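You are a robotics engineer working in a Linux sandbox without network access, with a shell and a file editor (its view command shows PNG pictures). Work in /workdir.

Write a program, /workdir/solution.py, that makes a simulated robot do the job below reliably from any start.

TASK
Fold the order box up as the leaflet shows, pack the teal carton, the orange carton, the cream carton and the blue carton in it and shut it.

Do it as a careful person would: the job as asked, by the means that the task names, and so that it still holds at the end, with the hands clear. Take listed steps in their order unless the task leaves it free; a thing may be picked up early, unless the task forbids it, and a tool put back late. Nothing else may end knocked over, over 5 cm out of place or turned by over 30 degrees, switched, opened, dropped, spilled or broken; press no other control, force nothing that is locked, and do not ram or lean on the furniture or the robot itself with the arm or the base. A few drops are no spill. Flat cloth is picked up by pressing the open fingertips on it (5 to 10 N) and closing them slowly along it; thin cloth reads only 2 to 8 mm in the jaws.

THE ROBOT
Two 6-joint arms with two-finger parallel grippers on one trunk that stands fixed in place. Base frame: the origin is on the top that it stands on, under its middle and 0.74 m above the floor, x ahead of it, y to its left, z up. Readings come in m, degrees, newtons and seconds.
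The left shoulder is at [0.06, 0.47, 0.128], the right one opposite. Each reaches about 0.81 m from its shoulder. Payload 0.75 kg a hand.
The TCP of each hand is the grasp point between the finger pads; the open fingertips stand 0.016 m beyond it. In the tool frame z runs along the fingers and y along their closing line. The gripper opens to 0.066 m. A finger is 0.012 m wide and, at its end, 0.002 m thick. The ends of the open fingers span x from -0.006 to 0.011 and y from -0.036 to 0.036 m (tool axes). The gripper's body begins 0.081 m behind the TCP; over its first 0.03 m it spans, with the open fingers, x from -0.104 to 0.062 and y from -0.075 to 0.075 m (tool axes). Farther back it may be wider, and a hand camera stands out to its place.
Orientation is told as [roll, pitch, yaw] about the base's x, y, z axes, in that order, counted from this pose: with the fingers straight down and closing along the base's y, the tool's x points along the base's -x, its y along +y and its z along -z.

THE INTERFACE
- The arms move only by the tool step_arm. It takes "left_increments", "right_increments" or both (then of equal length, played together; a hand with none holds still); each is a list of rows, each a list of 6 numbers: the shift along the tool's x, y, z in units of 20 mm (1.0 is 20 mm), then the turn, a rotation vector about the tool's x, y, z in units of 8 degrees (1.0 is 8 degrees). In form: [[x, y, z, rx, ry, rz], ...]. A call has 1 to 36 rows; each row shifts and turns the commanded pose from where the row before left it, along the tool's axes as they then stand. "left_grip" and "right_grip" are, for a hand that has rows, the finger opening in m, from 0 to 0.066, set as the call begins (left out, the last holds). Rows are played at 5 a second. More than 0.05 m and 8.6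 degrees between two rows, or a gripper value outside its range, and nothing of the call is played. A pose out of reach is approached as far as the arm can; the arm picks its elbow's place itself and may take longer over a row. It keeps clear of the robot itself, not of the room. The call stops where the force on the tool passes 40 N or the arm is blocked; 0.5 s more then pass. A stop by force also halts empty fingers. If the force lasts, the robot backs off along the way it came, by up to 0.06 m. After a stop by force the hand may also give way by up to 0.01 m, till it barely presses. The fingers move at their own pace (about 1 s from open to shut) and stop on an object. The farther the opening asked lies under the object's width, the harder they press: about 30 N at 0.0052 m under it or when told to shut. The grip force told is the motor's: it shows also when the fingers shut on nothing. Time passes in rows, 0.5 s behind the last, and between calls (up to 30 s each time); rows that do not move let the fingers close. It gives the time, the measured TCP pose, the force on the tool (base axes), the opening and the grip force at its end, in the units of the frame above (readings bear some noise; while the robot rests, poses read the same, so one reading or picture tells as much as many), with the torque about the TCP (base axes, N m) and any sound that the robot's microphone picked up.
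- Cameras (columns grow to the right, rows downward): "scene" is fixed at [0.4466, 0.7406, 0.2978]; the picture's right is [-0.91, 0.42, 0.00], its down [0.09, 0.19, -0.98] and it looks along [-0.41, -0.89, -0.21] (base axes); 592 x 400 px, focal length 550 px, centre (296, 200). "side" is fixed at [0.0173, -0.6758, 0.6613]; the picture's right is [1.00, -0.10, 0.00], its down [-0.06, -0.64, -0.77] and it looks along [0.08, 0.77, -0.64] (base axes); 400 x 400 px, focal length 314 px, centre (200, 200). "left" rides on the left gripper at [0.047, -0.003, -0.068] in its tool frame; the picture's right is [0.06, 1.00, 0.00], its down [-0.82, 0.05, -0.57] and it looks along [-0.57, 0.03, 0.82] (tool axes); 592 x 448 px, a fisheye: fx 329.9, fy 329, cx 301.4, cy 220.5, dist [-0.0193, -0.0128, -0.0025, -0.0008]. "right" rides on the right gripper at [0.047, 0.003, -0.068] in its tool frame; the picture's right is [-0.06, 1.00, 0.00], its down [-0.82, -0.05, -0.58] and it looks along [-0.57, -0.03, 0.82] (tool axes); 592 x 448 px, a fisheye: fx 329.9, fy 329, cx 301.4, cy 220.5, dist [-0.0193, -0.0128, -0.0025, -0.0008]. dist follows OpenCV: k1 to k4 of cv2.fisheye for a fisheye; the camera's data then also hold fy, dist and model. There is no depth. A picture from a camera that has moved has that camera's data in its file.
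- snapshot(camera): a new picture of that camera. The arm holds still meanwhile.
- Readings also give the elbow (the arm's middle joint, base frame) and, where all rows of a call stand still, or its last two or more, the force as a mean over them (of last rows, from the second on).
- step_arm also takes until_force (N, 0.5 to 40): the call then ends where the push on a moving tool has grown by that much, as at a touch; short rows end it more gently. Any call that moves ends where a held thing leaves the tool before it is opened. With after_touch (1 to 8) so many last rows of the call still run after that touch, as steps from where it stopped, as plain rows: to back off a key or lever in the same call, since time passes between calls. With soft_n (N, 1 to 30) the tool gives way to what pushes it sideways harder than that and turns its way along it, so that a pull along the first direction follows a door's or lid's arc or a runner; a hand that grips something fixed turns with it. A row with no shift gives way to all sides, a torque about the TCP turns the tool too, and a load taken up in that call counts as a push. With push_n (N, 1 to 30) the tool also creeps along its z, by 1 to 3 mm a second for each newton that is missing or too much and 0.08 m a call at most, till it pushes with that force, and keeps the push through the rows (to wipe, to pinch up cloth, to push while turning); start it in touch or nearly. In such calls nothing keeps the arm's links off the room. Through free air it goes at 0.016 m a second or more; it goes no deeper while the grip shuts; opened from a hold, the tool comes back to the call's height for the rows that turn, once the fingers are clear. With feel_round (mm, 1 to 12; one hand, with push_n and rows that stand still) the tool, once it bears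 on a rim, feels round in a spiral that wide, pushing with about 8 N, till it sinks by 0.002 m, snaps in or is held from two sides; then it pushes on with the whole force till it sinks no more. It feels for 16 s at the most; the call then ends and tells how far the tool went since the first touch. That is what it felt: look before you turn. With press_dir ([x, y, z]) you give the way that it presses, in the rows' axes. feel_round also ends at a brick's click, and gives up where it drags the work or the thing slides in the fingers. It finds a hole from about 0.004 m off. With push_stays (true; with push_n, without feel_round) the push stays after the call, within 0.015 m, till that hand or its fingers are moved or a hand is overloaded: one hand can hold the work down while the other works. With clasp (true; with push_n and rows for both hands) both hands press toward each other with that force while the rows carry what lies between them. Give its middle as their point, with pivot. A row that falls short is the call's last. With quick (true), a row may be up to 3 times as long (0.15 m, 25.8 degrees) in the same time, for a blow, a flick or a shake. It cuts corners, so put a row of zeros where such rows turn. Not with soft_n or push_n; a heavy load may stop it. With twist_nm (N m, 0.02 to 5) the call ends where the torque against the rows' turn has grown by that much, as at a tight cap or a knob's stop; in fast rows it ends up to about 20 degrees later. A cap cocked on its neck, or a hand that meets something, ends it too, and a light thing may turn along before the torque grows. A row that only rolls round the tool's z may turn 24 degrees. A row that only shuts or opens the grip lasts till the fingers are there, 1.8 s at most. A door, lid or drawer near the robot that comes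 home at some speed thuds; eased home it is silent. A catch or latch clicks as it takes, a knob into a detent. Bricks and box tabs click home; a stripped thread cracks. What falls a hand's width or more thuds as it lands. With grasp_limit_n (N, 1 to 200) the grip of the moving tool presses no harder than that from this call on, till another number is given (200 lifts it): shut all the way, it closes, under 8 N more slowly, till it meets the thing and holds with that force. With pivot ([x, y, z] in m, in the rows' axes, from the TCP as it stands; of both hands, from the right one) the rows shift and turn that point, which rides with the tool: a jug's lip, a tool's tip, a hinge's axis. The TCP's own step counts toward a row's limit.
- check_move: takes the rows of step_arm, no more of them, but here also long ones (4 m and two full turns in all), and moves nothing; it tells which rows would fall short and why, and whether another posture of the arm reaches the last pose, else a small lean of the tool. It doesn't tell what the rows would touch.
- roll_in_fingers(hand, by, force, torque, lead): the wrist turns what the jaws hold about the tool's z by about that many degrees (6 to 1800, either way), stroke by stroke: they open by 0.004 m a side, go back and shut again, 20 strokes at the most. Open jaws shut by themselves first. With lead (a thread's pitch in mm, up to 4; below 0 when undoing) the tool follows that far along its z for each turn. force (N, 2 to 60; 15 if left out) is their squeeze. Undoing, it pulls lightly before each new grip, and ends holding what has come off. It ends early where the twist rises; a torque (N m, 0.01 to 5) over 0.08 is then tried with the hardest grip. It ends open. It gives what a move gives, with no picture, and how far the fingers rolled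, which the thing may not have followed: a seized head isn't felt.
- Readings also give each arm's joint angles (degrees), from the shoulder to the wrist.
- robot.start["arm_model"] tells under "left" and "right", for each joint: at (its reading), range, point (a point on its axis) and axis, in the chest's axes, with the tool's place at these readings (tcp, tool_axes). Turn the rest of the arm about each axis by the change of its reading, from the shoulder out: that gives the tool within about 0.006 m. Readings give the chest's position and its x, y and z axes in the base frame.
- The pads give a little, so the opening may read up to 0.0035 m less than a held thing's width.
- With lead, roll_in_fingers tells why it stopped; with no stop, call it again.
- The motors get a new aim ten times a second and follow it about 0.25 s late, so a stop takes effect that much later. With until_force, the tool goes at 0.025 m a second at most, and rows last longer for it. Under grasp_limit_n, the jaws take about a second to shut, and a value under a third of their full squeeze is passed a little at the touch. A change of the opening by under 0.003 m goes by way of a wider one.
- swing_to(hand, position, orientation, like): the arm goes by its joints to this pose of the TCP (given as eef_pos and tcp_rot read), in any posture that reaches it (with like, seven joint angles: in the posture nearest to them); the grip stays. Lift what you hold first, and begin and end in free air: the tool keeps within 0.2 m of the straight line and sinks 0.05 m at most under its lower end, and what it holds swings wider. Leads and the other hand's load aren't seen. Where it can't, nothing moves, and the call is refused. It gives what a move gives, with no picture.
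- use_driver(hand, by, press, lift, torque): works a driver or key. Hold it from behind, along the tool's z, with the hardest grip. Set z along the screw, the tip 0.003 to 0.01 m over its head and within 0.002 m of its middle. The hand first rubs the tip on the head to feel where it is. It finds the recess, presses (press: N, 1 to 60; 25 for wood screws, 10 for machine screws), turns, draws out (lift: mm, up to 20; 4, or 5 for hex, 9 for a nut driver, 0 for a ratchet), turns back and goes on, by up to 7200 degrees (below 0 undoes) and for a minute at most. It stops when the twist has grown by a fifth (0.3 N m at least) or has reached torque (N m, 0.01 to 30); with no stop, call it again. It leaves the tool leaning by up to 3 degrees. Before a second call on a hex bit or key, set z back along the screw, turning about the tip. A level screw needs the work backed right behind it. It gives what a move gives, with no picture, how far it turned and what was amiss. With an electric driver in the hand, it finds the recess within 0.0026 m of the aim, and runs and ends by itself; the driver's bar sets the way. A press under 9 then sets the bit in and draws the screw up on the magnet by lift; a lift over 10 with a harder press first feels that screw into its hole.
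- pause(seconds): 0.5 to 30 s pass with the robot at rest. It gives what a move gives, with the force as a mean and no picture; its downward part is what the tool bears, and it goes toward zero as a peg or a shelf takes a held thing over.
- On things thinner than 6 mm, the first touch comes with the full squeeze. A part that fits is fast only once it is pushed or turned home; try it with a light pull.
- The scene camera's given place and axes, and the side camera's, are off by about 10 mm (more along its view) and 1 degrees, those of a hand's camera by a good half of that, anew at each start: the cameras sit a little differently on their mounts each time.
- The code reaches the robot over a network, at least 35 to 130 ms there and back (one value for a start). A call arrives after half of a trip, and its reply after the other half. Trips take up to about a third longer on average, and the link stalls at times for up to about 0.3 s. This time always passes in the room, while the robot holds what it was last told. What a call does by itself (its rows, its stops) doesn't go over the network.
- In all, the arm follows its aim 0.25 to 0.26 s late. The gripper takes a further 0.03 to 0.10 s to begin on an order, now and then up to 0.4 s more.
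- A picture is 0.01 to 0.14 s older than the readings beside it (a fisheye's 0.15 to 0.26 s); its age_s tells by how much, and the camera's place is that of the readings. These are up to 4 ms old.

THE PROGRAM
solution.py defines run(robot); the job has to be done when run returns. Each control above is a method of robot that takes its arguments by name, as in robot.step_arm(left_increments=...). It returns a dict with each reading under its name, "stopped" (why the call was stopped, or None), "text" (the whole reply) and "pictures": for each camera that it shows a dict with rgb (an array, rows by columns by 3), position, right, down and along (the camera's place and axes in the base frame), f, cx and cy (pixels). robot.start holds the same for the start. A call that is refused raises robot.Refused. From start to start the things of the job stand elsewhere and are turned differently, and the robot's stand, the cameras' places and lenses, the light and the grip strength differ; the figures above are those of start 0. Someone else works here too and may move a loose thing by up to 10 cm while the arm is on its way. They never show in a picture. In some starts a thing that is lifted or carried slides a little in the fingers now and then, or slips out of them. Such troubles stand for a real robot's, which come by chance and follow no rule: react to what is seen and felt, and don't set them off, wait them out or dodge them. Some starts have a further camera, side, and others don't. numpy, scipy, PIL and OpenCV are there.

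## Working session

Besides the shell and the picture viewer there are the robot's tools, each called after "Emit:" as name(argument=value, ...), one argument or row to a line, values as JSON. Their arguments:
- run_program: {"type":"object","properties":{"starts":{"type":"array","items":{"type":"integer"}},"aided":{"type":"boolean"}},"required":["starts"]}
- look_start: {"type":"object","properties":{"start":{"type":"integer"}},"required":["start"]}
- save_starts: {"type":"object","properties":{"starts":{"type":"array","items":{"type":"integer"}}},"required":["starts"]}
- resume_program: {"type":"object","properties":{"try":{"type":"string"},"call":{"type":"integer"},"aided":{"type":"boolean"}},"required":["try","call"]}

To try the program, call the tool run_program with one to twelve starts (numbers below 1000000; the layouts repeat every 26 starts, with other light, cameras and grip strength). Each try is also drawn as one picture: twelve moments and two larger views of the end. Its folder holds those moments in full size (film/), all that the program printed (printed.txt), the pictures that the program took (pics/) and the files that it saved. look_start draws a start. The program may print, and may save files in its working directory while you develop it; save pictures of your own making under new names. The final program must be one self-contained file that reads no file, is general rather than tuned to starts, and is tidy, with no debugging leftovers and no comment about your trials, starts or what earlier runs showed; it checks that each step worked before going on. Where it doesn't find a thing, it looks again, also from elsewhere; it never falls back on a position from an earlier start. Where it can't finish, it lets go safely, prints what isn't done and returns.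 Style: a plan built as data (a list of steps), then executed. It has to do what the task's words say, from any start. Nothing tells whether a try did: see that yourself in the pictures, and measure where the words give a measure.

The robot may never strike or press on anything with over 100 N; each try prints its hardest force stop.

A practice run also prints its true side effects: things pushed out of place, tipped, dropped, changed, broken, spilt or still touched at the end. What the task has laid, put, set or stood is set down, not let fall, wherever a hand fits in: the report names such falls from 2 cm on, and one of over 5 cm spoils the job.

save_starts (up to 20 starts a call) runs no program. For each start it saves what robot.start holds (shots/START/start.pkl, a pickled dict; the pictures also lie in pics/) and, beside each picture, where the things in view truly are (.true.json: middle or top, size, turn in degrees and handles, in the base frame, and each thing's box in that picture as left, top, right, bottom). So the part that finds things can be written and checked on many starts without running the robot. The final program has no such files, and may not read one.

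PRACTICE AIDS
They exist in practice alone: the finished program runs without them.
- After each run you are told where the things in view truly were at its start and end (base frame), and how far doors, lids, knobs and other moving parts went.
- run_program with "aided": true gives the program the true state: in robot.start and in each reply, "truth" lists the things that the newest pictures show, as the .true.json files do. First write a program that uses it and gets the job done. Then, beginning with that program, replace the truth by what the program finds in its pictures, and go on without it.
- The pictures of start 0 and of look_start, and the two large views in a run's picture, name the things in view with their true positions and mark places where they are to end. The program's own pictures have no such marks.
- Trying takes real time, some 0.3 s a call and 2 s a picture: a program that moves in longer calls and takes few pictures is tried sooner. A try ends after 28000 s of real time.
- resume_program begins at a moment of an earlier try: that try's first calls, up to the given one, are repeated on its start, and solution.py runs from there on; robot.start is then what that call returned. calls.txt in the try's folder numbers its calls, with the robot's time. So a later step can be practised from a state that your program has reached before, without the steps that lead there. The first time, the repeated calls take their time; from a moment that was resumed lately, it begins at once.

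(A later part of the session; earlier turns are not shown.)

```bash
cd /workdir; cat dev/p1_base.py dev/p3_box.py dev/p4_vision.py
```

```text
import collections
import contextlib
import copy
import itertools
import re

import numpy as np
import cv2
from scipy.ndimage import gaussian_filter, map_coordinates
from scipy.optimize import least_squares
from scipy.spatial import cKDTree
from scipy.spatial.transform import Rotation

HANDS = ("left", "right")
DOWN = np.diag([-1.0, 1.0, -1.0])
UP = np.array([0.0, 0.0, 1.0])
TIP = np.array([0.0038, 0.0, 0.016])  # middle of the fingertips, in the tool frame
OPEN = 0.066


class Trouble(Exception):
    """A step that cannot be finished."""


class Moved(Trouble):
    """A thing that is no longer where a step was planned for it."""


# ---------------------------------------------------------------- geometry

def turn(axis, angle):
    """Rotation matrix about a unit axis; the angle is in radians."""
    x, y, z = axis
    c, s = np.cos(angle), np.sin(angle)
    d = 1 - c
    return np.array([[c + x * x * d, x * y * d - z * s, x * z * d + y * s],
                     [x * y * d + z * s, c + y * y * d, y * z * d - x * s],
                     [x * z * d - y * s, y * z * d + x * s, c + z * z * d]])


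def rot_x(degrees):
    return turn((1, 0, 0), np.radians(degrees))


def rot_y(degrees):
    return turn((0, 1, 0), np.radians(degrees))


def rot_z(degrees):
    return turn((0, 0, 1), np.radians(degrees))


def exp_rot(vector):
    angle = np.sqrt(vector @ vector)
    return turn(vector / angle, angle) if angle > 1e-12 else np.eye(3)


def log_rot(matrix):
    skew = np.array([matrix[2, 1] - matrix[1, 2], matrix[0, 2] - matrix[2, 0], matrix[1, 0] - matrix[0, 1]]) / 2
    sine, cosine = np.sqrt(skew @ skew), (np.trace(matrix) - 1) / 2
    if cosine < -0.9:
        return Rotation.from_matrix(matrix).as_rotvec()
    return skew * (np.arctan2(sine, cosine) / sine if sine > 1e-12 else 1.0)


def nearest_rotation(matrix):
    u, _, v = np.linalg.svd(matrix)
    return u @ v


def wrap(degrees, period=360.0):
    return (degrees + period / 2) % period - period / 2


def hand_rot(heading, lean=0.0, spin=0.0):
    """Tool axes: the fingers lean from straight down toward the heading, then spin about themselves."""
    return rot_z(heading) @ rot_y(-lean) @ DOWN @ rot_z(spin)


class Pose:
    """A place p with axes R; as the aim of a hand, also the force that the hand is to exert there."""

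    def __init__(self, p, R=np.eye(3), push=(0, 0, 0)):
        self.p, self.R, self.push = np.asarray(p, float), R, np.asarray(push, float)

    def __matmul__(self, other):
        if isinstance(other, Pose):
            return Pose(self.p + self.R @ other.p, self.R @ other.R, self.R @ other.push)
        return np.asarray(other, float) @ self.R.T + self.p

    def inv(self):
        return Pose(-self.R.T @ self.p, self.R.T)

    def shifted(self, by):
        return Pose(self.p + by, self.R, self.push)

    def pressing(self, newtons):
        return Pose(self.p, self.R, -newtons * UP)

    def toward(self, other, part):
        return Pose(self.p + (other.p - self.p) * part, self.R @ exp_rot(log_rot(self.R.T @ other.R) * part),
                    self.push + (other.push - self.push) * part)

    def gap(self, other):
        """Distance in m and angle in degrees."""
        return np.linalg.norm(other.p - self.p), np.degrees(np.linalg.norm(log_rot(self.R.T @ other.R)))

    @property
    def yaw(self):
        return np.degrees(np.arctan2(self.R[1, 0], self.R[0, 0]))


def on_table(x, y, yaw):
    return Pose([x, y, 0.0], rot_z(yaw))


# ---------------------------------------------------------------- the box
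# Box frame: the origin lies under the middle of the floor, u (x) runs to the box's right, v (y) toward its lid.

CARD = 0.003
HALF_WIDTH, HALF_DEPTH, WALL = 0.0965, 0.0715, 0.048


def mirrored(half):
    return half + [(-u, v) for u, v in half[::-1]]


def make_panels():
    """name: (parent, point on the crease, axis that folds it up, outline counter-clockwise), lying flat, in m."""
    panels = {
        "floor": (None, (0, 71.5), (-1, 0), mirrored([(96.5, -71.5), (96.5, 71.5)])),
        "front": ("floor", (0, -71.5), (-1, 0), mirrored([(97, -119.6), (97, -71.5)])),
        "top": ("front", (0, -119.6), (-1, 0), mirrored([(94.3, -126.6), (94.3, -119.6)])),
        "inner": ("top", (0, -126.6), (-1, 0), mirrored(
            [(37, -172.6), (38, -175.8), (69, -175.8), (70, -172.6), (90.8, -172.6), (94, -126.6)])),
        "back": ("floor", (0, 71.5), (1, 0), mirrored([(96.5, 71.5), (96.5, 119.6)])),
        "lid": ("back", (0, 119.6), (1, 0), mirrored([(92.2, 119.6), (92.2, 252.7)])),
        "flap": ("lid", (0, 252.7), (1, 0), mirrored([(86.8, 252.7), (75.5, 292.3)])),
    }
    right = {
        "side": ("floor", (96.5, 0), (0, -1), [(96.5, -68.3), (144.5, -68.3), (144.5, 68.3), (96.5, 68.3)]),
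        "front ear": ("side", (0, -68.3), (-1, 0),
                      [(99.8, -128.4), (132.5, -128.4), (142.6, -108.3), (142.6, -68.3), (99.8, -68.3)]),
        "back ear": ("side", (0, 68.3), (1, 0),
                     [(99.6, 68.3), (142.6, 68.3), (142.6, 104), (132.4, 123.8), (99.6, 123.8)]),
        "wing": ("lid", (92.2, 0), (0, -1),
                 [(92.2, 126), (100, 127.5), (108, 133), (120, 146), (132, 169.5), (132, 230), (92.2, 245.8)]),
    }
    for name, (parent, point, axis, outline) in right.items():
        for side, sign in (("right ", 1), ("left ", -1)):
            panels[side + name] = (side + parent if parent == "side" else parent, (point[0] * sign, point[1]),
                                   (axis[0], axis[1] * sign), [(u * sign, v) for u, v in outline[::sign]])
    return {name: (parent, np.r_[np.array(point) / 1000, CARD / 2], np.r_[axis, 0.0], np.array(outline) / 1000)
            for name, (parent, point, axis, outline) in panels.items()}


PANELS = make_panels()
SLOTS = [np.array([(a, -67), (a, -62.7), (b, -62.7), (b, -67)]) / 1000 for a, b in ((35.8, 71.5), (-71.5, -35.8))]


def panel_poses(angles):
    """Where each panel's flat outline goes when the creases stand at these angles (degrees; 0 if left out).

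    The floor's angle is that by which the box tips over its back crease."""
    poses = {}
    for name, (parent, point, axis, _) in PANELS.items():
        R = turn(axis, np.radians(angles.get(name, 0.0)))
        poses[name] = (poses[parent] if parent else Pose([0, 0, 0])) @ Pose(point - R @ point, R)
    return poses


def cut_edges():
    """Points along the cut edges: panel number, place on the flat sheet, outward normal."""
    rows = []
    for number, (name, (parent, point, axis, outline)) in enumerate(PANELS.items()):
        creases = [(point, axis)] * bool(parent) + [(p, a) for up, p, a, _ in PANELS.values() if up == name]
        for ring in [outline] + (SLOTS if name == "floor" else []):
            for a, b in zip(ring, np.roll(ring, -1, axis=0)):
                length = np.linalg.norm(b - a)
                along = (b - a) / length
                if any(abs((a - p[:2]) @ [x[1], -x[0]]) + abs((b - p[:2]) @ [x[1], -x[0]]) < 1e-4 for p, x in creases):
                    continue
                rows += [(number, *(a + along * t), along[1], -along[0]) for t in np.arange(0.003, length - 0.002, 0.003)]
    rows = np.array(rows)
    return rows[:, 0].astype(int), rows[:, 1:3], rows[:, 3:5]


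EDGE_PANEL, EDGE_PLACE, EDGE_NORMAL = cut_edges()


# The cartons: length, width and height, and the place of each in the box.
CARTONS = {"teal": (0.058, 0.042, 0.02), "orange": (0.062, 0.04, 0.018), "cream": (0.05, 0.036, 0.018), "blue": (0.054, 0.04, 0.02)}
PLACES = {name: Pose([u, v, CARD], rot_z(90)) for name, u, v in (
    ("teal", -0.037, -0.024), ("orange", 0.037, -0.022), ("cream", 0.037, 0.0398), ("blue", -0.037, 0.0378))}
TRAY = np.array([0.174, 0.204, 0.012])

# ---------------------------------------------------------------- seeing

class View:
    """A picture of a hand camera, with the readings of its arm."""

    def __init__(self, picture, arm):
        self.arm, self.q, self.way, self.width = arm, arm.q.copy(), arm.way.copy(), arm.width
        self.torque = arm.weight_torque(self.q)
        self.rgb = np.asarray(picture["rgb"]).astype(np.float32)
        self.focal, self.centre = np.array([picture["f"], picture["fy"]]), np.array([picture["cx"], picture["cy"]])
        self.dist = np.asarray(picture["dist"], float)
        self.grey = gaussian_filter(self.rgb.mean(axis=2), 0.6)
        self.white = float(np.percentile(self.rgb.min(axis=2), 92))
        dark = gaussian_filter(self.rgb.max(axis=2), 1.0) < max(45.0, 0.36 * self.white)
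        dark = cv2.morphologyEx(dark.astype(np.uint8), cv2.MORPH_OPEN, np.ones((15, 15), np.uint8))
        self.blocked = cv2.dilate(dark, np.ones((11, 11), np.uint8))  # by the fingers or the lens's rim

    def camera(self, errors=None):
        arm = self.arm
        errors = arm.errors if errors is None else errors
        return arm.chain(self.q + arm.deviation(self.torque, self.way, errors))[0].shifted(errors[24:]) @ arm.mount(errors)

    def pixels(self, points):
        """Pixels of points in the camera's frame."""
        off = np.hypot(points[..., 0], points[..., 1]) + 1e-12
        angle = np.arctan2(off, points[..., 2])
        square, k = np.minimum(angle, 1.2) ** 2, self.dist
        radius = angle * (1 + square * (k[0] + square * (k[1] + square * (k[2] + square * k[3]))))
        return self.centre + self.focal * points[..., :2] * (radius / off)[..., None]

    def rays(self, pixels):
        lens = np.array([[self.focal[0], 0, self.centre[0]], [0, self.focal[1], self.centre[1]], [0, 0, 1]])
        flat = cv2.fisheye.undistortPoints(np.asarray(pixels, float).reshape(-1, 1, 2), lens, self.dist).reshape(-1, 2)
        return np.c_[flat, np.ones(len(flat))]

    @staticmethod
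    def sample(image, pixels, outside=np.nan, order=1):
        return map_coordinates(image, [pixels[..., 1], pixels[..., 0]], order=order, cval=outside)

    def from_above(self, grid):
        """Colours seen at the places of a grid in the base frame, and where there is a free view."""
        pixels = self.pixels(self.camera().inv() @ grid).astype(np.float32)
        colours = cv2.remap(self.rgb, pixels[..., 0], pixels[..., 1], cv2.INTER_LINEAR)
        return colours, self.sample(self.blocked, pixels, outside=1, order=0) == 0


def finger_corners(view, side):
    """The two corners of one open fingertip (side -1: at the picture's left), in pixels."""
    light = gaussian_filter(view.rgb.max(axis=2), 0.7)
    roll = rot_z(3.4 if view.arm.name == "left" else -3.4)[:2, :2]
    shape = np.array([[60 * side, 26], [0, 0], [-4 * side, 29], [20 * side, 88]]) @ roll.T

    def along_edges(shape):
        rows = []
        for i in range(3):
            length = np.linalg.norm(shape[i + 1] - shape[i])
            way = (shape[i + 1] - shape[i]) / length
            rows += [(*(shape[i] + way * t), -side * way[1], side * way[0], i) for t in np.arange(5, length - 4, 2.0)]
        rows = np.array(rows)
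        return rows[:, :2], rows[:, 2:4], rows[:, 4]

    points, normals, _ = along_edges(shape)
    shifts = np.stack(np.meshgrid(np.arange(-60, 61, 2) + 301 + side * 118, np.arange(96, 230, 2)), -1).reshape(-1, 1, 2)
    outer, inner = (np.log(view.sample(light, shifts + points + k * normals, 0) + 15) for k in (3, -3))
    score = np.minimum(outer - inner, 0.6).mean(axis=1)
    if score.max() < 0.45:
        return None
    shape = shape + shifts[score.argmax(), 0]
    reach = np.arange(-6, 6.1, 0.25)
    for _ in range(2):
        points, normals, edge = along_edges(shape)
        profile = view.sample(light, points[:, None] + normals[:, None] * reach[:, None], 0)
        found = points + normals * reach[2:-2][(profile[:, 4:] - profile[:, :-4]).argmax(axis=1)][:, None]
        lines = [cv2.fitLine(found[edge == i].astype(np.float32), cv2.DIST_HUBER, 0.3, 0.01, 0.01).ravel() for i in range(3)]
        for i, (a, b) in enumerate(zip(lines, lines[1:]), 1):
            shape[i] = a[2:] + a[:2] * np.linalg.lstsq(np.array([a[:2], -b[:2]]).T, b[2:] - a[2:], rcond=None)[0][0]
        for i, line in ((0, lines[0]), (3, lines[2])):
            shape[i] = line[2:] + line[:2] * ((shape[i] - line[2:]) @ line[:2])
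    return shape[1:3]


def fingertips_in_camera(view):
    """The middle of the open fingertips in the camera's frame, or None."""
    corners = [finger_corners(view, side) for side in (-1, 1)]
    if corners[0] is None or corners[1] is None:
        return None
    across, middles = view.arm.nominal_mount.R[1] * view.width, []
    for a, b in zip(view.rays(corners[0]), view.rays(corners[1])):
        depth = np.linalg.lstsq(np.array([-a, b]).T, across, rcond=None)[0]
        middles.append((a * depth[0] + b * depth[1]) / 2)
    return np.mean(middles, axis=0) if abs(np.linalg.norm(middles[0] - middles[1]) - 0.0104) < 0.001 else None


def find_blank(views):
    """Rough pose of the flat blank: where its outline best covers what is white on the table."""
    cell = 0.004
    xs, ys = np.arange(-0.45, 0.75, cell), np.arange(-0.6, 0.6, cell)
    grid = np.stack([*np.meshgrid(xs, ys), np.full((len(ys), len(xs)), CARD)], -1)
    votes = np.zeros(grid.shape[:2], np.float32)
    for view in views:
        colours, free = view.from_above(grid)
        least = colours.min(axis=2)
        near = np.linalg.norm(grid - view.camera().p, axis=2) < 0.7
        white = np.percentile(least[free & near], 93)
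        votes += (free & near) * np.where((least > 0.68 * white) & (least > 0.75 * colours.max(axis=2)), 1, -1)
    votes, best, half = np.clip(votes, -1, 1).astype(np.float32), (-np.inf, None), 82
    for yaw in np.arange(-180, 180, 3.0):
        mask = np.zeros((2 * half + 1,) * 2, np.uint8)
        for *_, outline in PANELS.values():
            cv2.fillPoly(mask, [np.round((outline @ rot_z(yaw)[:2, :2].T / cell + half) * 8).astype(np.int32)], 1, shift=3)
        template = 2.0 * mask - cv2.dilate(mask, np.ones((13, 13), np.uint8))
        score = cv2.matchTemplate(votes, template.astype(np.float32), cv2.TM_CCORR) / np.abs(template).sum()
        row, column = np.unravel_index(score.argmax(), score.shape)
        if score.max() > best[0]:
            best = (score.max(), on_table(xs[column + half], ys[row + half], yaw))
    return best[1] if best[0] > 0.4 else None


def fit_flat(view, box, searches=(24, 14, 8, 4, 3)):
    """Pose of the camera in the frame of the flat blank and its information matrix; None if the edges do not fit."""
    points = np.c_[EDGE_PLACE, np.full(len(EDGE_PLACE), CARD)]
    outward = np.c_[EDGE_NORMAL, np.zeros(len(points))]
    along = np.cross(UP, outward)
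    camera = box.inv() @ view.camera()
    for search in searches:
        seen = camera.inv()
        pixels = view.pixels(seen @ points)
        normal = (view.pixels(seen @ (points + along * 1e-4)) - pixels)[:, ::-1] * [1, -1]
        normal *= np.sign(((view.pixels(seen @ (points + outward * 1e-4)) - pixels) * normal).sum(axis=1))[:, None]
        normal /= np.linalg.norm(normal, axis=1)[:, None] + 1e-12
        reach = np.arange(-search - 1, search + 1.1, 0.25)
        profile = view.sample(view.grey, pixels[:, None] + normal[:, None] * reach[:, None])
        drop = np.nan_to_num(profile[:, :-8] - profile[:, 8:])
        best = drop.argmax(axis=1)
        found = pixels + normal * reach[4:-4][best][:, None]
        free = view.sample(view.blocked, pixels, outside=1, order=0) == 0
        use = free & (view.sample(view.blocked, found, outside=1, order=0) == 0) & (drop.max(axis=1) > 0.08 * view.white)
        use &= (best > 0) & (best < drop.shape[1] - 1)
        if use.sum() < 60:
            return None

        def nudged(x):
            return Pose(camera.p + x[:3], exp_rot(x[3:]) @ camera.R)

        def misses(x):
            return np.r_[((view.pixels(nudged(x).inv() @ points[use]) - found[use]) * normal[use]).sum(axis=1),
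                         x * search * [20, 20, 20, 5, 5, 5]]

        fit = least_squares(misses, np.zeros(6), loss="cauchy", f_scale=search * 0.15, x_scale=0.01, max_nfev=15)
        camera = nudged(fit.x)
    view.share = (np.abs(fit.fun[:-6]) < 0.8).sum() / free.sum()
    return (camera, fit.jac.T @ fit.jac) if view.share > 0.55 else None


def calibrate(arms, sightings, tips, box):
    """Fits the arms' errors and the pose of the blank to sightings: (view, camera, information). Also gives their misses."""
    count = len(ERROR_SPREAD)
    floor = np.diag(np.r_[[0.0005] * 3, np.radians([0.12] * 3)] ** 2)
    weights = [np.linalg.cholesky(np.linalg.inv(0.5 * np.linalg.inv(info) + floor)).T for *_, info in sightings]

    def unpack(x):
        errors = dict(zip(arms, x[:-3].reshape(-1, count) * ERROR_SPREAD))
        return errors, on_table(*(np.r_[box.p[:2], box.yaw] + x[-3:] * [0.01, 0.01, 2]))

    def misses(x):
        errors, blank = unpack(x)
        rows = []
        for (view, camera, _), weight in zip(sightings, weights):
            model = blank.inv() @ view.camera(errors[view.arm])
            rows.append(weight @ np.r_[model.p - camera.p, log_rot(model.R @ camera.R.T)])
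        rows += [(arm.mount(errors[arm]) @ np.median(tips[arm], axis=0) - TIP - [0, 0, 0.0003]) / 0.0004 for arm in arms if tips[arm]]
        return np.concatenate(rows + [x[:-3]])

    first = np.concatenate([arm.errors / ERROR_SPREAD for arm in arms] + [np.zeros(3)])
    fit = least_squares(misses, first, loss="soft_l1", f_scale=2.0, max_nfev=8)
    errors, blank = unpack(fit.x)
    for arm in arms:
        arm.errors = errors[arm]
        arm.goal = arm.true_tool(arm.q_goal, arm.way) @ Pose(TIP)
    return blank, np.abs(fit.fun[:6 * len(sightings)]).reshape(-1, 6).max(axis=1)


def tints(views, xs, blocks):
    """How blue the table looks in each view along lines of x; nan where it is hidden or where one of the blocks lies."""
    grid = np.stack(np.broadcast_arrays(xs[:, None], np.arange(-0.33, 0.33, 0.004), 0.0), axis=-1)
    bare = np.min([gaps_to_block(grid, *block) for block in blocks], axis=0) > 0.012
    seen = [view.from_above(grid) for view in views]
    return np.ma.masked_invalid([np.where(free & bare, np.log((colours[..., 2] + 8) / (colours[..., 0] + 8)), np.nan)
                                 for colours, free in seen])


def find_table_edge(views, x, way, blocks):
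    """The first line from x on at which the colour changes all along."""
    xs = x + way * np.arange(0.07, 0.4, 0.004)
    tint = np.ma.hstack(tints(views, xs, blocks))
    steps = np.abs(np.ma.median(tint[4:] - tint[:-4], axis=1)).filled(0) > 0.16
    return xs[steps.argmax() + 3]
```

```bash
cd /workdir; cat dev/p8_eyes.py dev/devlib.py
```

```text
# ---------------------------------------------------------------- the eyes

# Lookouts of the hands: x, y toward the arm's own side, z, heading from straight across, lean and spin.
OVERVIEWS = [(0.2, 0.25, 0.22, 0, 0, 0), (0.27, 0.24, 0.25, -30, 0, 0), (0.19, 0.27, 0.25, 35, 0, 0)]
SIGHTINGS = [(0.22, 0.15, 0.1, 0, 0, 0), (0.24, 0.16, 0.06, 0, 30, 0), (0.23, 0.15, 0.1, 0, 30, 55), (0.19, 0.15, 0.1, 0, 0, -50),
             (0.21, 0.15, 0.1, 0, 30, -70), (0.22, 0.16, 0.12, 0, -10, 40)]


class Eyes(Hands):
    """Finding things and keeping track of them."""

    def views(self, arms):
        """Pictures of hand cameras, taken once the arms have come to rest."""
        self.rig.pause(0.5)
        for arm in arms:
            if arm is not self.holder:
                arm.learn_trailing()
        return [View(self.rig.picture(arm.name), arm) for arm in arms]

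    @staticmethod
    def lookout(arm, x, y, z, heading, lean=0, spin=0):
        side = np.sign(arm.shoulder[1])
        return Pose([x, y * side, z], hand_rot((heading - 90) * side, lean, spin * side))

    def survey(self):
        """Finds the flat blank and what stands round it, and learns the arms' errors."""
        for arm in self.arms:
            self.rig.sync(arm)
        for overview in OVERVIEWS:
            self.rig.move({arm: [self.lookout(arm, *overview)] for arm in self.arms}, grip=dict.fromkeys(self.arms, OPEN), pace=0.03)
            views = self.views(self.arms)
            self.box = find_blank(views)
            if self.box and self.learn_errors(views):
                self.find_room(views)
                return
        raise Trouble("the flat order box is not to be seen")

    def learn_errors(self, views):
        """Looks at the blank from many sides; tells whether these sightings agree."""
        sightings, tips = [], {arm: [] for arm in self.arms}

        def add(views):
            for view in views:
                fit, tip = fit_flat(view, self.box), fingertips_in_camera(view)
                sightings.extend([(view, *fit)] if fit else [])
                tips[view.arm].extend([tip] if tip is not None else [])

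        add(views)
        self.box, _ = calibrate(self.arms, sightings, tips, self.box)
        middle = np.clip((self.box @ [0, (0.21 - self.box.p[0]) / self.box.R[0, 1], 0])[1], -0.07, 0.07)
        for sighting in SIGHTINGS:
            try:
                self.rig.move({arm: [self.lookout(arm, *sighting).shifted([0, middle, 0])] for arm in self.arms}, pace=0.03)
                add(self.views(self.arms))
            except Trouble as trouble:
                print('   skipped', trouble)
                for arm in self.arms:
                    self.rig.sync(arm)
        self.box, misses = calibrate(self.arms, sightings, tips, self.box)
        print('   misses', misses, np.array([s[0].share for s in sightings]))
        agreeing = [view.arm for (view, *_), miss in zip(sightings, misses) if miss < 5]
        return all(agreeing.count(arm) >= 5 and tips[arm] for arm in self.arms)

    def find_room(self, views):
        """Finds the tray, the table's edge beyond the blank's front and the leaflet beyond its lid."""
        way, flat = np.sign(self.box.R[0, 1]), list(panel_blocks(self.box, {}).values())
        tray = (self.find_tray(views), -TRAY * [0.5, 0.5, 0], TRAY * [0.5, 0.5, 2])
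        self.rig.move({arm: [self.lookout(arm, 0.2, 0.23, 0.2, 0), self.lookout(arm, 0.18 + 0.1 * way, 0.23, 0.2, 70 * way)]
                       for arm in self.arms}, pace=0.03)
        ahead = self.views(self.arms)
        edge = find_table_edge(views, self.box.p[0], -way, flat + [tray])
        foot = self.find_leaflet(ahead, way, flat)
        leaflet = (Pose([foot, 0, 0], rot_z(90 - 90 * way) @ rot_y(30)), np.array([0, -0.4, 0]), np.array([0.2, 0.4, 0.33]))
        self.room = Room([tray, leaflet], sorted((edge, way)))
        self.packer = "left" if tray[0].p[1] > 0 else "right"
        print('   room', tray[0].p * 1e3, tray[0].yaw, edge, foot)
import glob,pickle,time,sys,os
for _f in sorted(glob.glob('/workdir/dev/p[0-9]*_*.py')): exec(compile(open(_f).read(),_f,'exec'))
np.set_printoptions(precision=2,suppress=True,linewidth=200)
class Spy:
    """wraps robot: counts calls, keeps truth"""
    def __init__(s,robot,n=0):
        s.robot=robot;s.start=robot.start;s.Refused=robot.Refused;s.n=n;s.truth={};s.take(robot.start);s.last=robot.start
    def take(s,r):
        s.fresh=set()
        for t in r.get('truth') or []: n=t['name'].replace('order box ','');s.truth[n]=t;s.fresh.add(n)
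    def __getattr__(s,name):
        def f(**k):
            r=getattr(s.robot,name)(**k);s.n+=1
            if name!='check_move': s.take(r)
            if name not in('snapshot','check_move'): s.last=r
            x=[l for l in r['text'].split('\n') if not l.startswith(('left_','right_','t:','chest','left joints','right joints','stops so far','taken'))]
            if x and name!='check_move': print('  !!',s.n,x)
            return r
        return f
    def box(s):
        t=s.truth['order box'];return on_table(t['centre'][0],t['centre'][1],t['yaw'])
    def ang(s):
        t=s.truth.get('order box')
        if not t: return ''
        return f"box {t['centre']} {t['yaw']} t{t['tilt']} "+' '.join(''.join(w[0] for w in n.split())+f"={t['now']:.0f}"+('' if n in s.fresh else '?') for n,t in s.truth.items() if abs(t.get('now',0))>.7)
def report(rig,tag,box=None,arms=None):
    o=[]
    for a in arms or rig.arms.values():
        B=(box or Pose([0,0,0])).inv()
        o.append(f"{a.name[0]} at{np.round((B@a.tip.p)*1e3).astype(int)} e{np.round(B.R@(a.tip.p-a.goal.p)*1e3,1)} F{np.round(B.R@a.force).astype(int)} w{a.width*1e3:.1f} g{a.squeeze:.1f}")
    print(rig.robot.n,tag,' | '.join(o),rig.robot.ang())
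def dump(rig,extra=None):
    pickle.dump(({n:a.__dict__ for n,a in rig.arms.items()},extra,rig.robot.truth),open(f'state{rig.robot.n}.pkl','wb'));print('STATE',rig.robot.n)
def load(robot,run,n):
    d,extra,truth=pickle.load(open(glob.glob(f'/workdir/runs/{run}*/state{n}.pkl')[0],'rb'))
    rig=Rig.__new__(Rig);rig.robot=Spy(robot,n);rig.robot.truth={**truth,**rig.robot.truth};rig.arms={};rig.clicks=0
    for k,v in d.items(): a=Arm.__new__(Arm);a.__dict__.update(v);rig.arms[k]=a
    return rig,extra

def room_for(layout,tray=None,leaf=None):
    if layout=='B': t=Pose([.12,-.23,0],rot_z(-90));leaf=Pose([leaf or .46,0,0],rot_y(30));table=(-.07,1)
    else: t=Pose([.135,.195,0],rot_z(90));leaf=Pose([leaf or -.19,0,0],rot_z(180)@rot_y(30));table=(-1,.30)
    if tray: t=on_table(*tray['centre'][:2],tray['yaw'])
    return Room([(t,np.array([-.087,-.102,0]),np.array([.087,.102,.024])),(leaf,np.array([0,-.4,0]),np.array([.2,.4,.33]))],table)
class Dev(Job):
    pics=True;off=None;step=''
    def views(s,arms,**tag):
        R=s.rig.robot;pic=s.rig.picture;K=[]
        def picture(c): p=pic(c);K.append((p,R.n,dict(R.truth),R.fresh));return p
        s.rig.picture=picture
        try: V=Job.views(s,arms)
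        finally: del s.rig.picture
        for a,(p,n,T,fresh) in zip(arms,K):
            pickle.dump(dict(pic=p,arm=dict(a.__dict__),other=dict(s.other(a).__dict__),box=s.box,angles=dict(s.angles),cartons=dict(s.cartons),truth=T,fresh=fresh,off=s.off,step=s.step,group=K[0][1],**tag),open(f'v{n}.pkl','wb'))
        LOG.append((R.n,'rest',{a.name:dict(q=a.q.copy(),qc=a.q_command.copy(),way=a.way.copy(),e=a.tip.p-a.goal.p) for a in arms if a is not s.holder}))
        return V
    def look(s,arms,loose=(),**tag):
        R=s.rig.robot
        if s.pics: s.views(arms,loose=list(loose),**tag)
        s.box=s.off@R.box()
        for n,t in R.truth.items():
            k={'front wall':'front','wall top':'top','inner wall':'inner','back wall':'back','lid flap':'flap'}.get(n,n.replace('lid ',''))
            if k in PANELS and 'now' in t and n in R.fresh: s.angles[k]=t['now']
    def find_tray(s,views):
        T=s.rig.robot.truth;s.off=s.box@s.rig.robot.box().inv();print('   off',s.off.p*1e3,s.off.yaw)
        for n in CARTONS: s.find_carton(n)
        return s.off@on_table(*T['picking tray']['centre'][:2],T['picking tray']['yaw'])
    def find_leaflet(s,views,way,flat): return way*(((s.box@box_points({}))[:,0]*way).max()+.02)
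    def do(s,step,chart):
        s.step=step.words
        try: Job.do(s,step,chart)
        finally: s.save()
    def find_carton(s,name,arm=None):
        if arm: s.look([arm],carton=name)
        t=s.rig.robot.truth[name+' carton'];s.cartons[name]=s.off@Pose(np.subtract(t['centre'],[0,0,CARTONS[name][2]/2]),rot_z(t['yaw']))
        if arm: print('   carton',name,t['centre'],t['yaw'],t['tilt'],'in box',s.box.inv()@s.cartons[name].p*1e3,round(wrap(s.cartons[name].yaw-s.box.yaw)))
        return s.cartons[name]
    def choose(s,task,box=None):
        def d(x): p=x.poses[1];return f'{x.arm.name[0]} c{x.cost*1e3:.0f} {np.round(p.p*1e3).astype(int)} z{np.round(p.R[:,2],1)} x{np.round(p.R[:,0],1)} q5 {np.degrees(np.abs(x.q[:,4]).min()):.0f}'
        r=Job.choose(s,task,box)
        if box in(None,s.box): print(f'   use room {r[0].room*1e3:.0f}',' || '.join(d(x) for x in r if x))
        return r
    def go(s,plan,charts):
        for step,chart in zip(plan,charts): s.do(step,chart)
    def save(s): dump(s.rig,{k:v for k,v in s.__dict__.items() if k not in('rig','arms','room','holder')}|dict(roomspec=(s.room.blocks,s.room.table)))
    def say(s,tag): print('##',s.rig.robot.n,f"t={s.rig.robot.last['t']:.0f} cpu={time.process_time():.0f}",tag,s.rig.robot.ang(),flush=True)
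def resume(robot,run,n,cls=None):
    rig,extra=load(robot,run,n);j=(cls or Dev).__new__(cls or Dev);j.rig=rig;j.arms=list(rig.arms.values())
    for a in j.arms: a.shoulder=a.chain(np.zeros(6))[2][1];a.load=np.zeros((0,3))
    j.holder=None;j.cartons={}
    if isinstance(extra,dict):
        j.__dict__.update(extra)
        if 'roomspec' in extra: j.room=Room(*extra['roomspec'])
    else: j.box=extra;j.off=extra@rig.robot.box().inv();j.angles=dict.fromkeys(PANELS,0.)
    return j
def cached_charts(j,key,plan):
    import hashlib
    h=hashlib.md5(''.join(open(f).read() for f in sorted(glob.glob('/workdir/dev/p[56]_*.py'))).encode()+repr([(s.task.__name__,s.settings.get('top'),s.settings.get('place'),s.result) for s in plan]).encode()).hexdigest()[:8]
    f=f'/workdir/tmp/charts_{key}_{h}.pkl'
    if os.path.exists(f): return pickle.load(open(f,'rb'))
    c=make_charts(plan,dict.fromkeys(PANELS,0.),j.arms,j.room)
    try: pickle.dump(c,open(f,'wb'))
    except OSError: pass
    return c

LOG=[]
_take=Rig.take
def _logged(rig,reply):
    r=_take(rig,reply)
    if isinstance(rig.robot,Spy):
        LOG.append((rig.robot.n,{n:dict(q=a.q.copy(),qc=a.q_command.copy(),way=a.way.copy(),F=a.force,M=reply[n+'_moment'],w=a.width,g=a.squeeze,push=a.goal.push,e=a.tip.p-a.goal.p) for n,a in rig.arms.items()}))
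        if len(LOG)%10==0: pickle.dump(LOG,open('log.pkl','wb'))
    return r
Rig.take=_logged

def dev_run(robot,cls=None,stop=None):
    j=(cls or Dev)(Spy(robot))
    try:
        j.survey();j.say('survey');j.save()
        for a in j.arms: print('  ',np.degrees(a.errors[:6]),a.errors[6:9]*1e3,np.degrees(a.errors[9:12]),a.errors[24:]*1e3)
        if stop==0: return
        plan=make_plan(j.packer);charts=make_charts(plan,dict(j.angles),j.arms,j.room)
        itinerary(j,plan,charts)
        j.go(plan[:stop],charts)
    except Trouble as e: print('GAVE UP',e)
    finally: pickle.dump(LOG,open('log.pkl','wb'))
    j.clear_hands();j.rig.pause(5);j.look(j.arms);j.say('END')
def itinerary(j,plan,charts):
    box=j.box;o=[]
    for st,c in zip(plan,charts):
        cell=cell_of(box)
        if c.there[cell]>c.total[cell]:
            r=c.route(box);box=r[-1];o.append(f'\n   ->({box.p[0]*100:.0f},{box.p[1]*100:.0f},{box.yaw:.0f})n{len(r)} toll{max(c.toll[cell_of(b)] for b in r):.0f}/{c.toll[cell]:.0f}')
        o.append(''.join(w[0] for w in st.words.replace('the ','').split())+f':{c.task.room_at(j.arms,box,j.room)*1e3:.0f}')
    print(f'total {charts[0].total[cell_of(j.box)]:.0f}',*o)
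def go_on(robot,run,n,first,last=None,cls=None):
    j=resume(robot,run,n,cls);plan=make_plan(j.packer);charts=cached_charts(j,run,plan)
    itinerary(j,plan[first:],charts[first:])
    try: j.go(plan[first:last],charts[first:last])
    except Trouble as e: print('GAVE UP',e)
    finally: pickle.dump(LOG,open('log.pkl','wb'))
    return j
```

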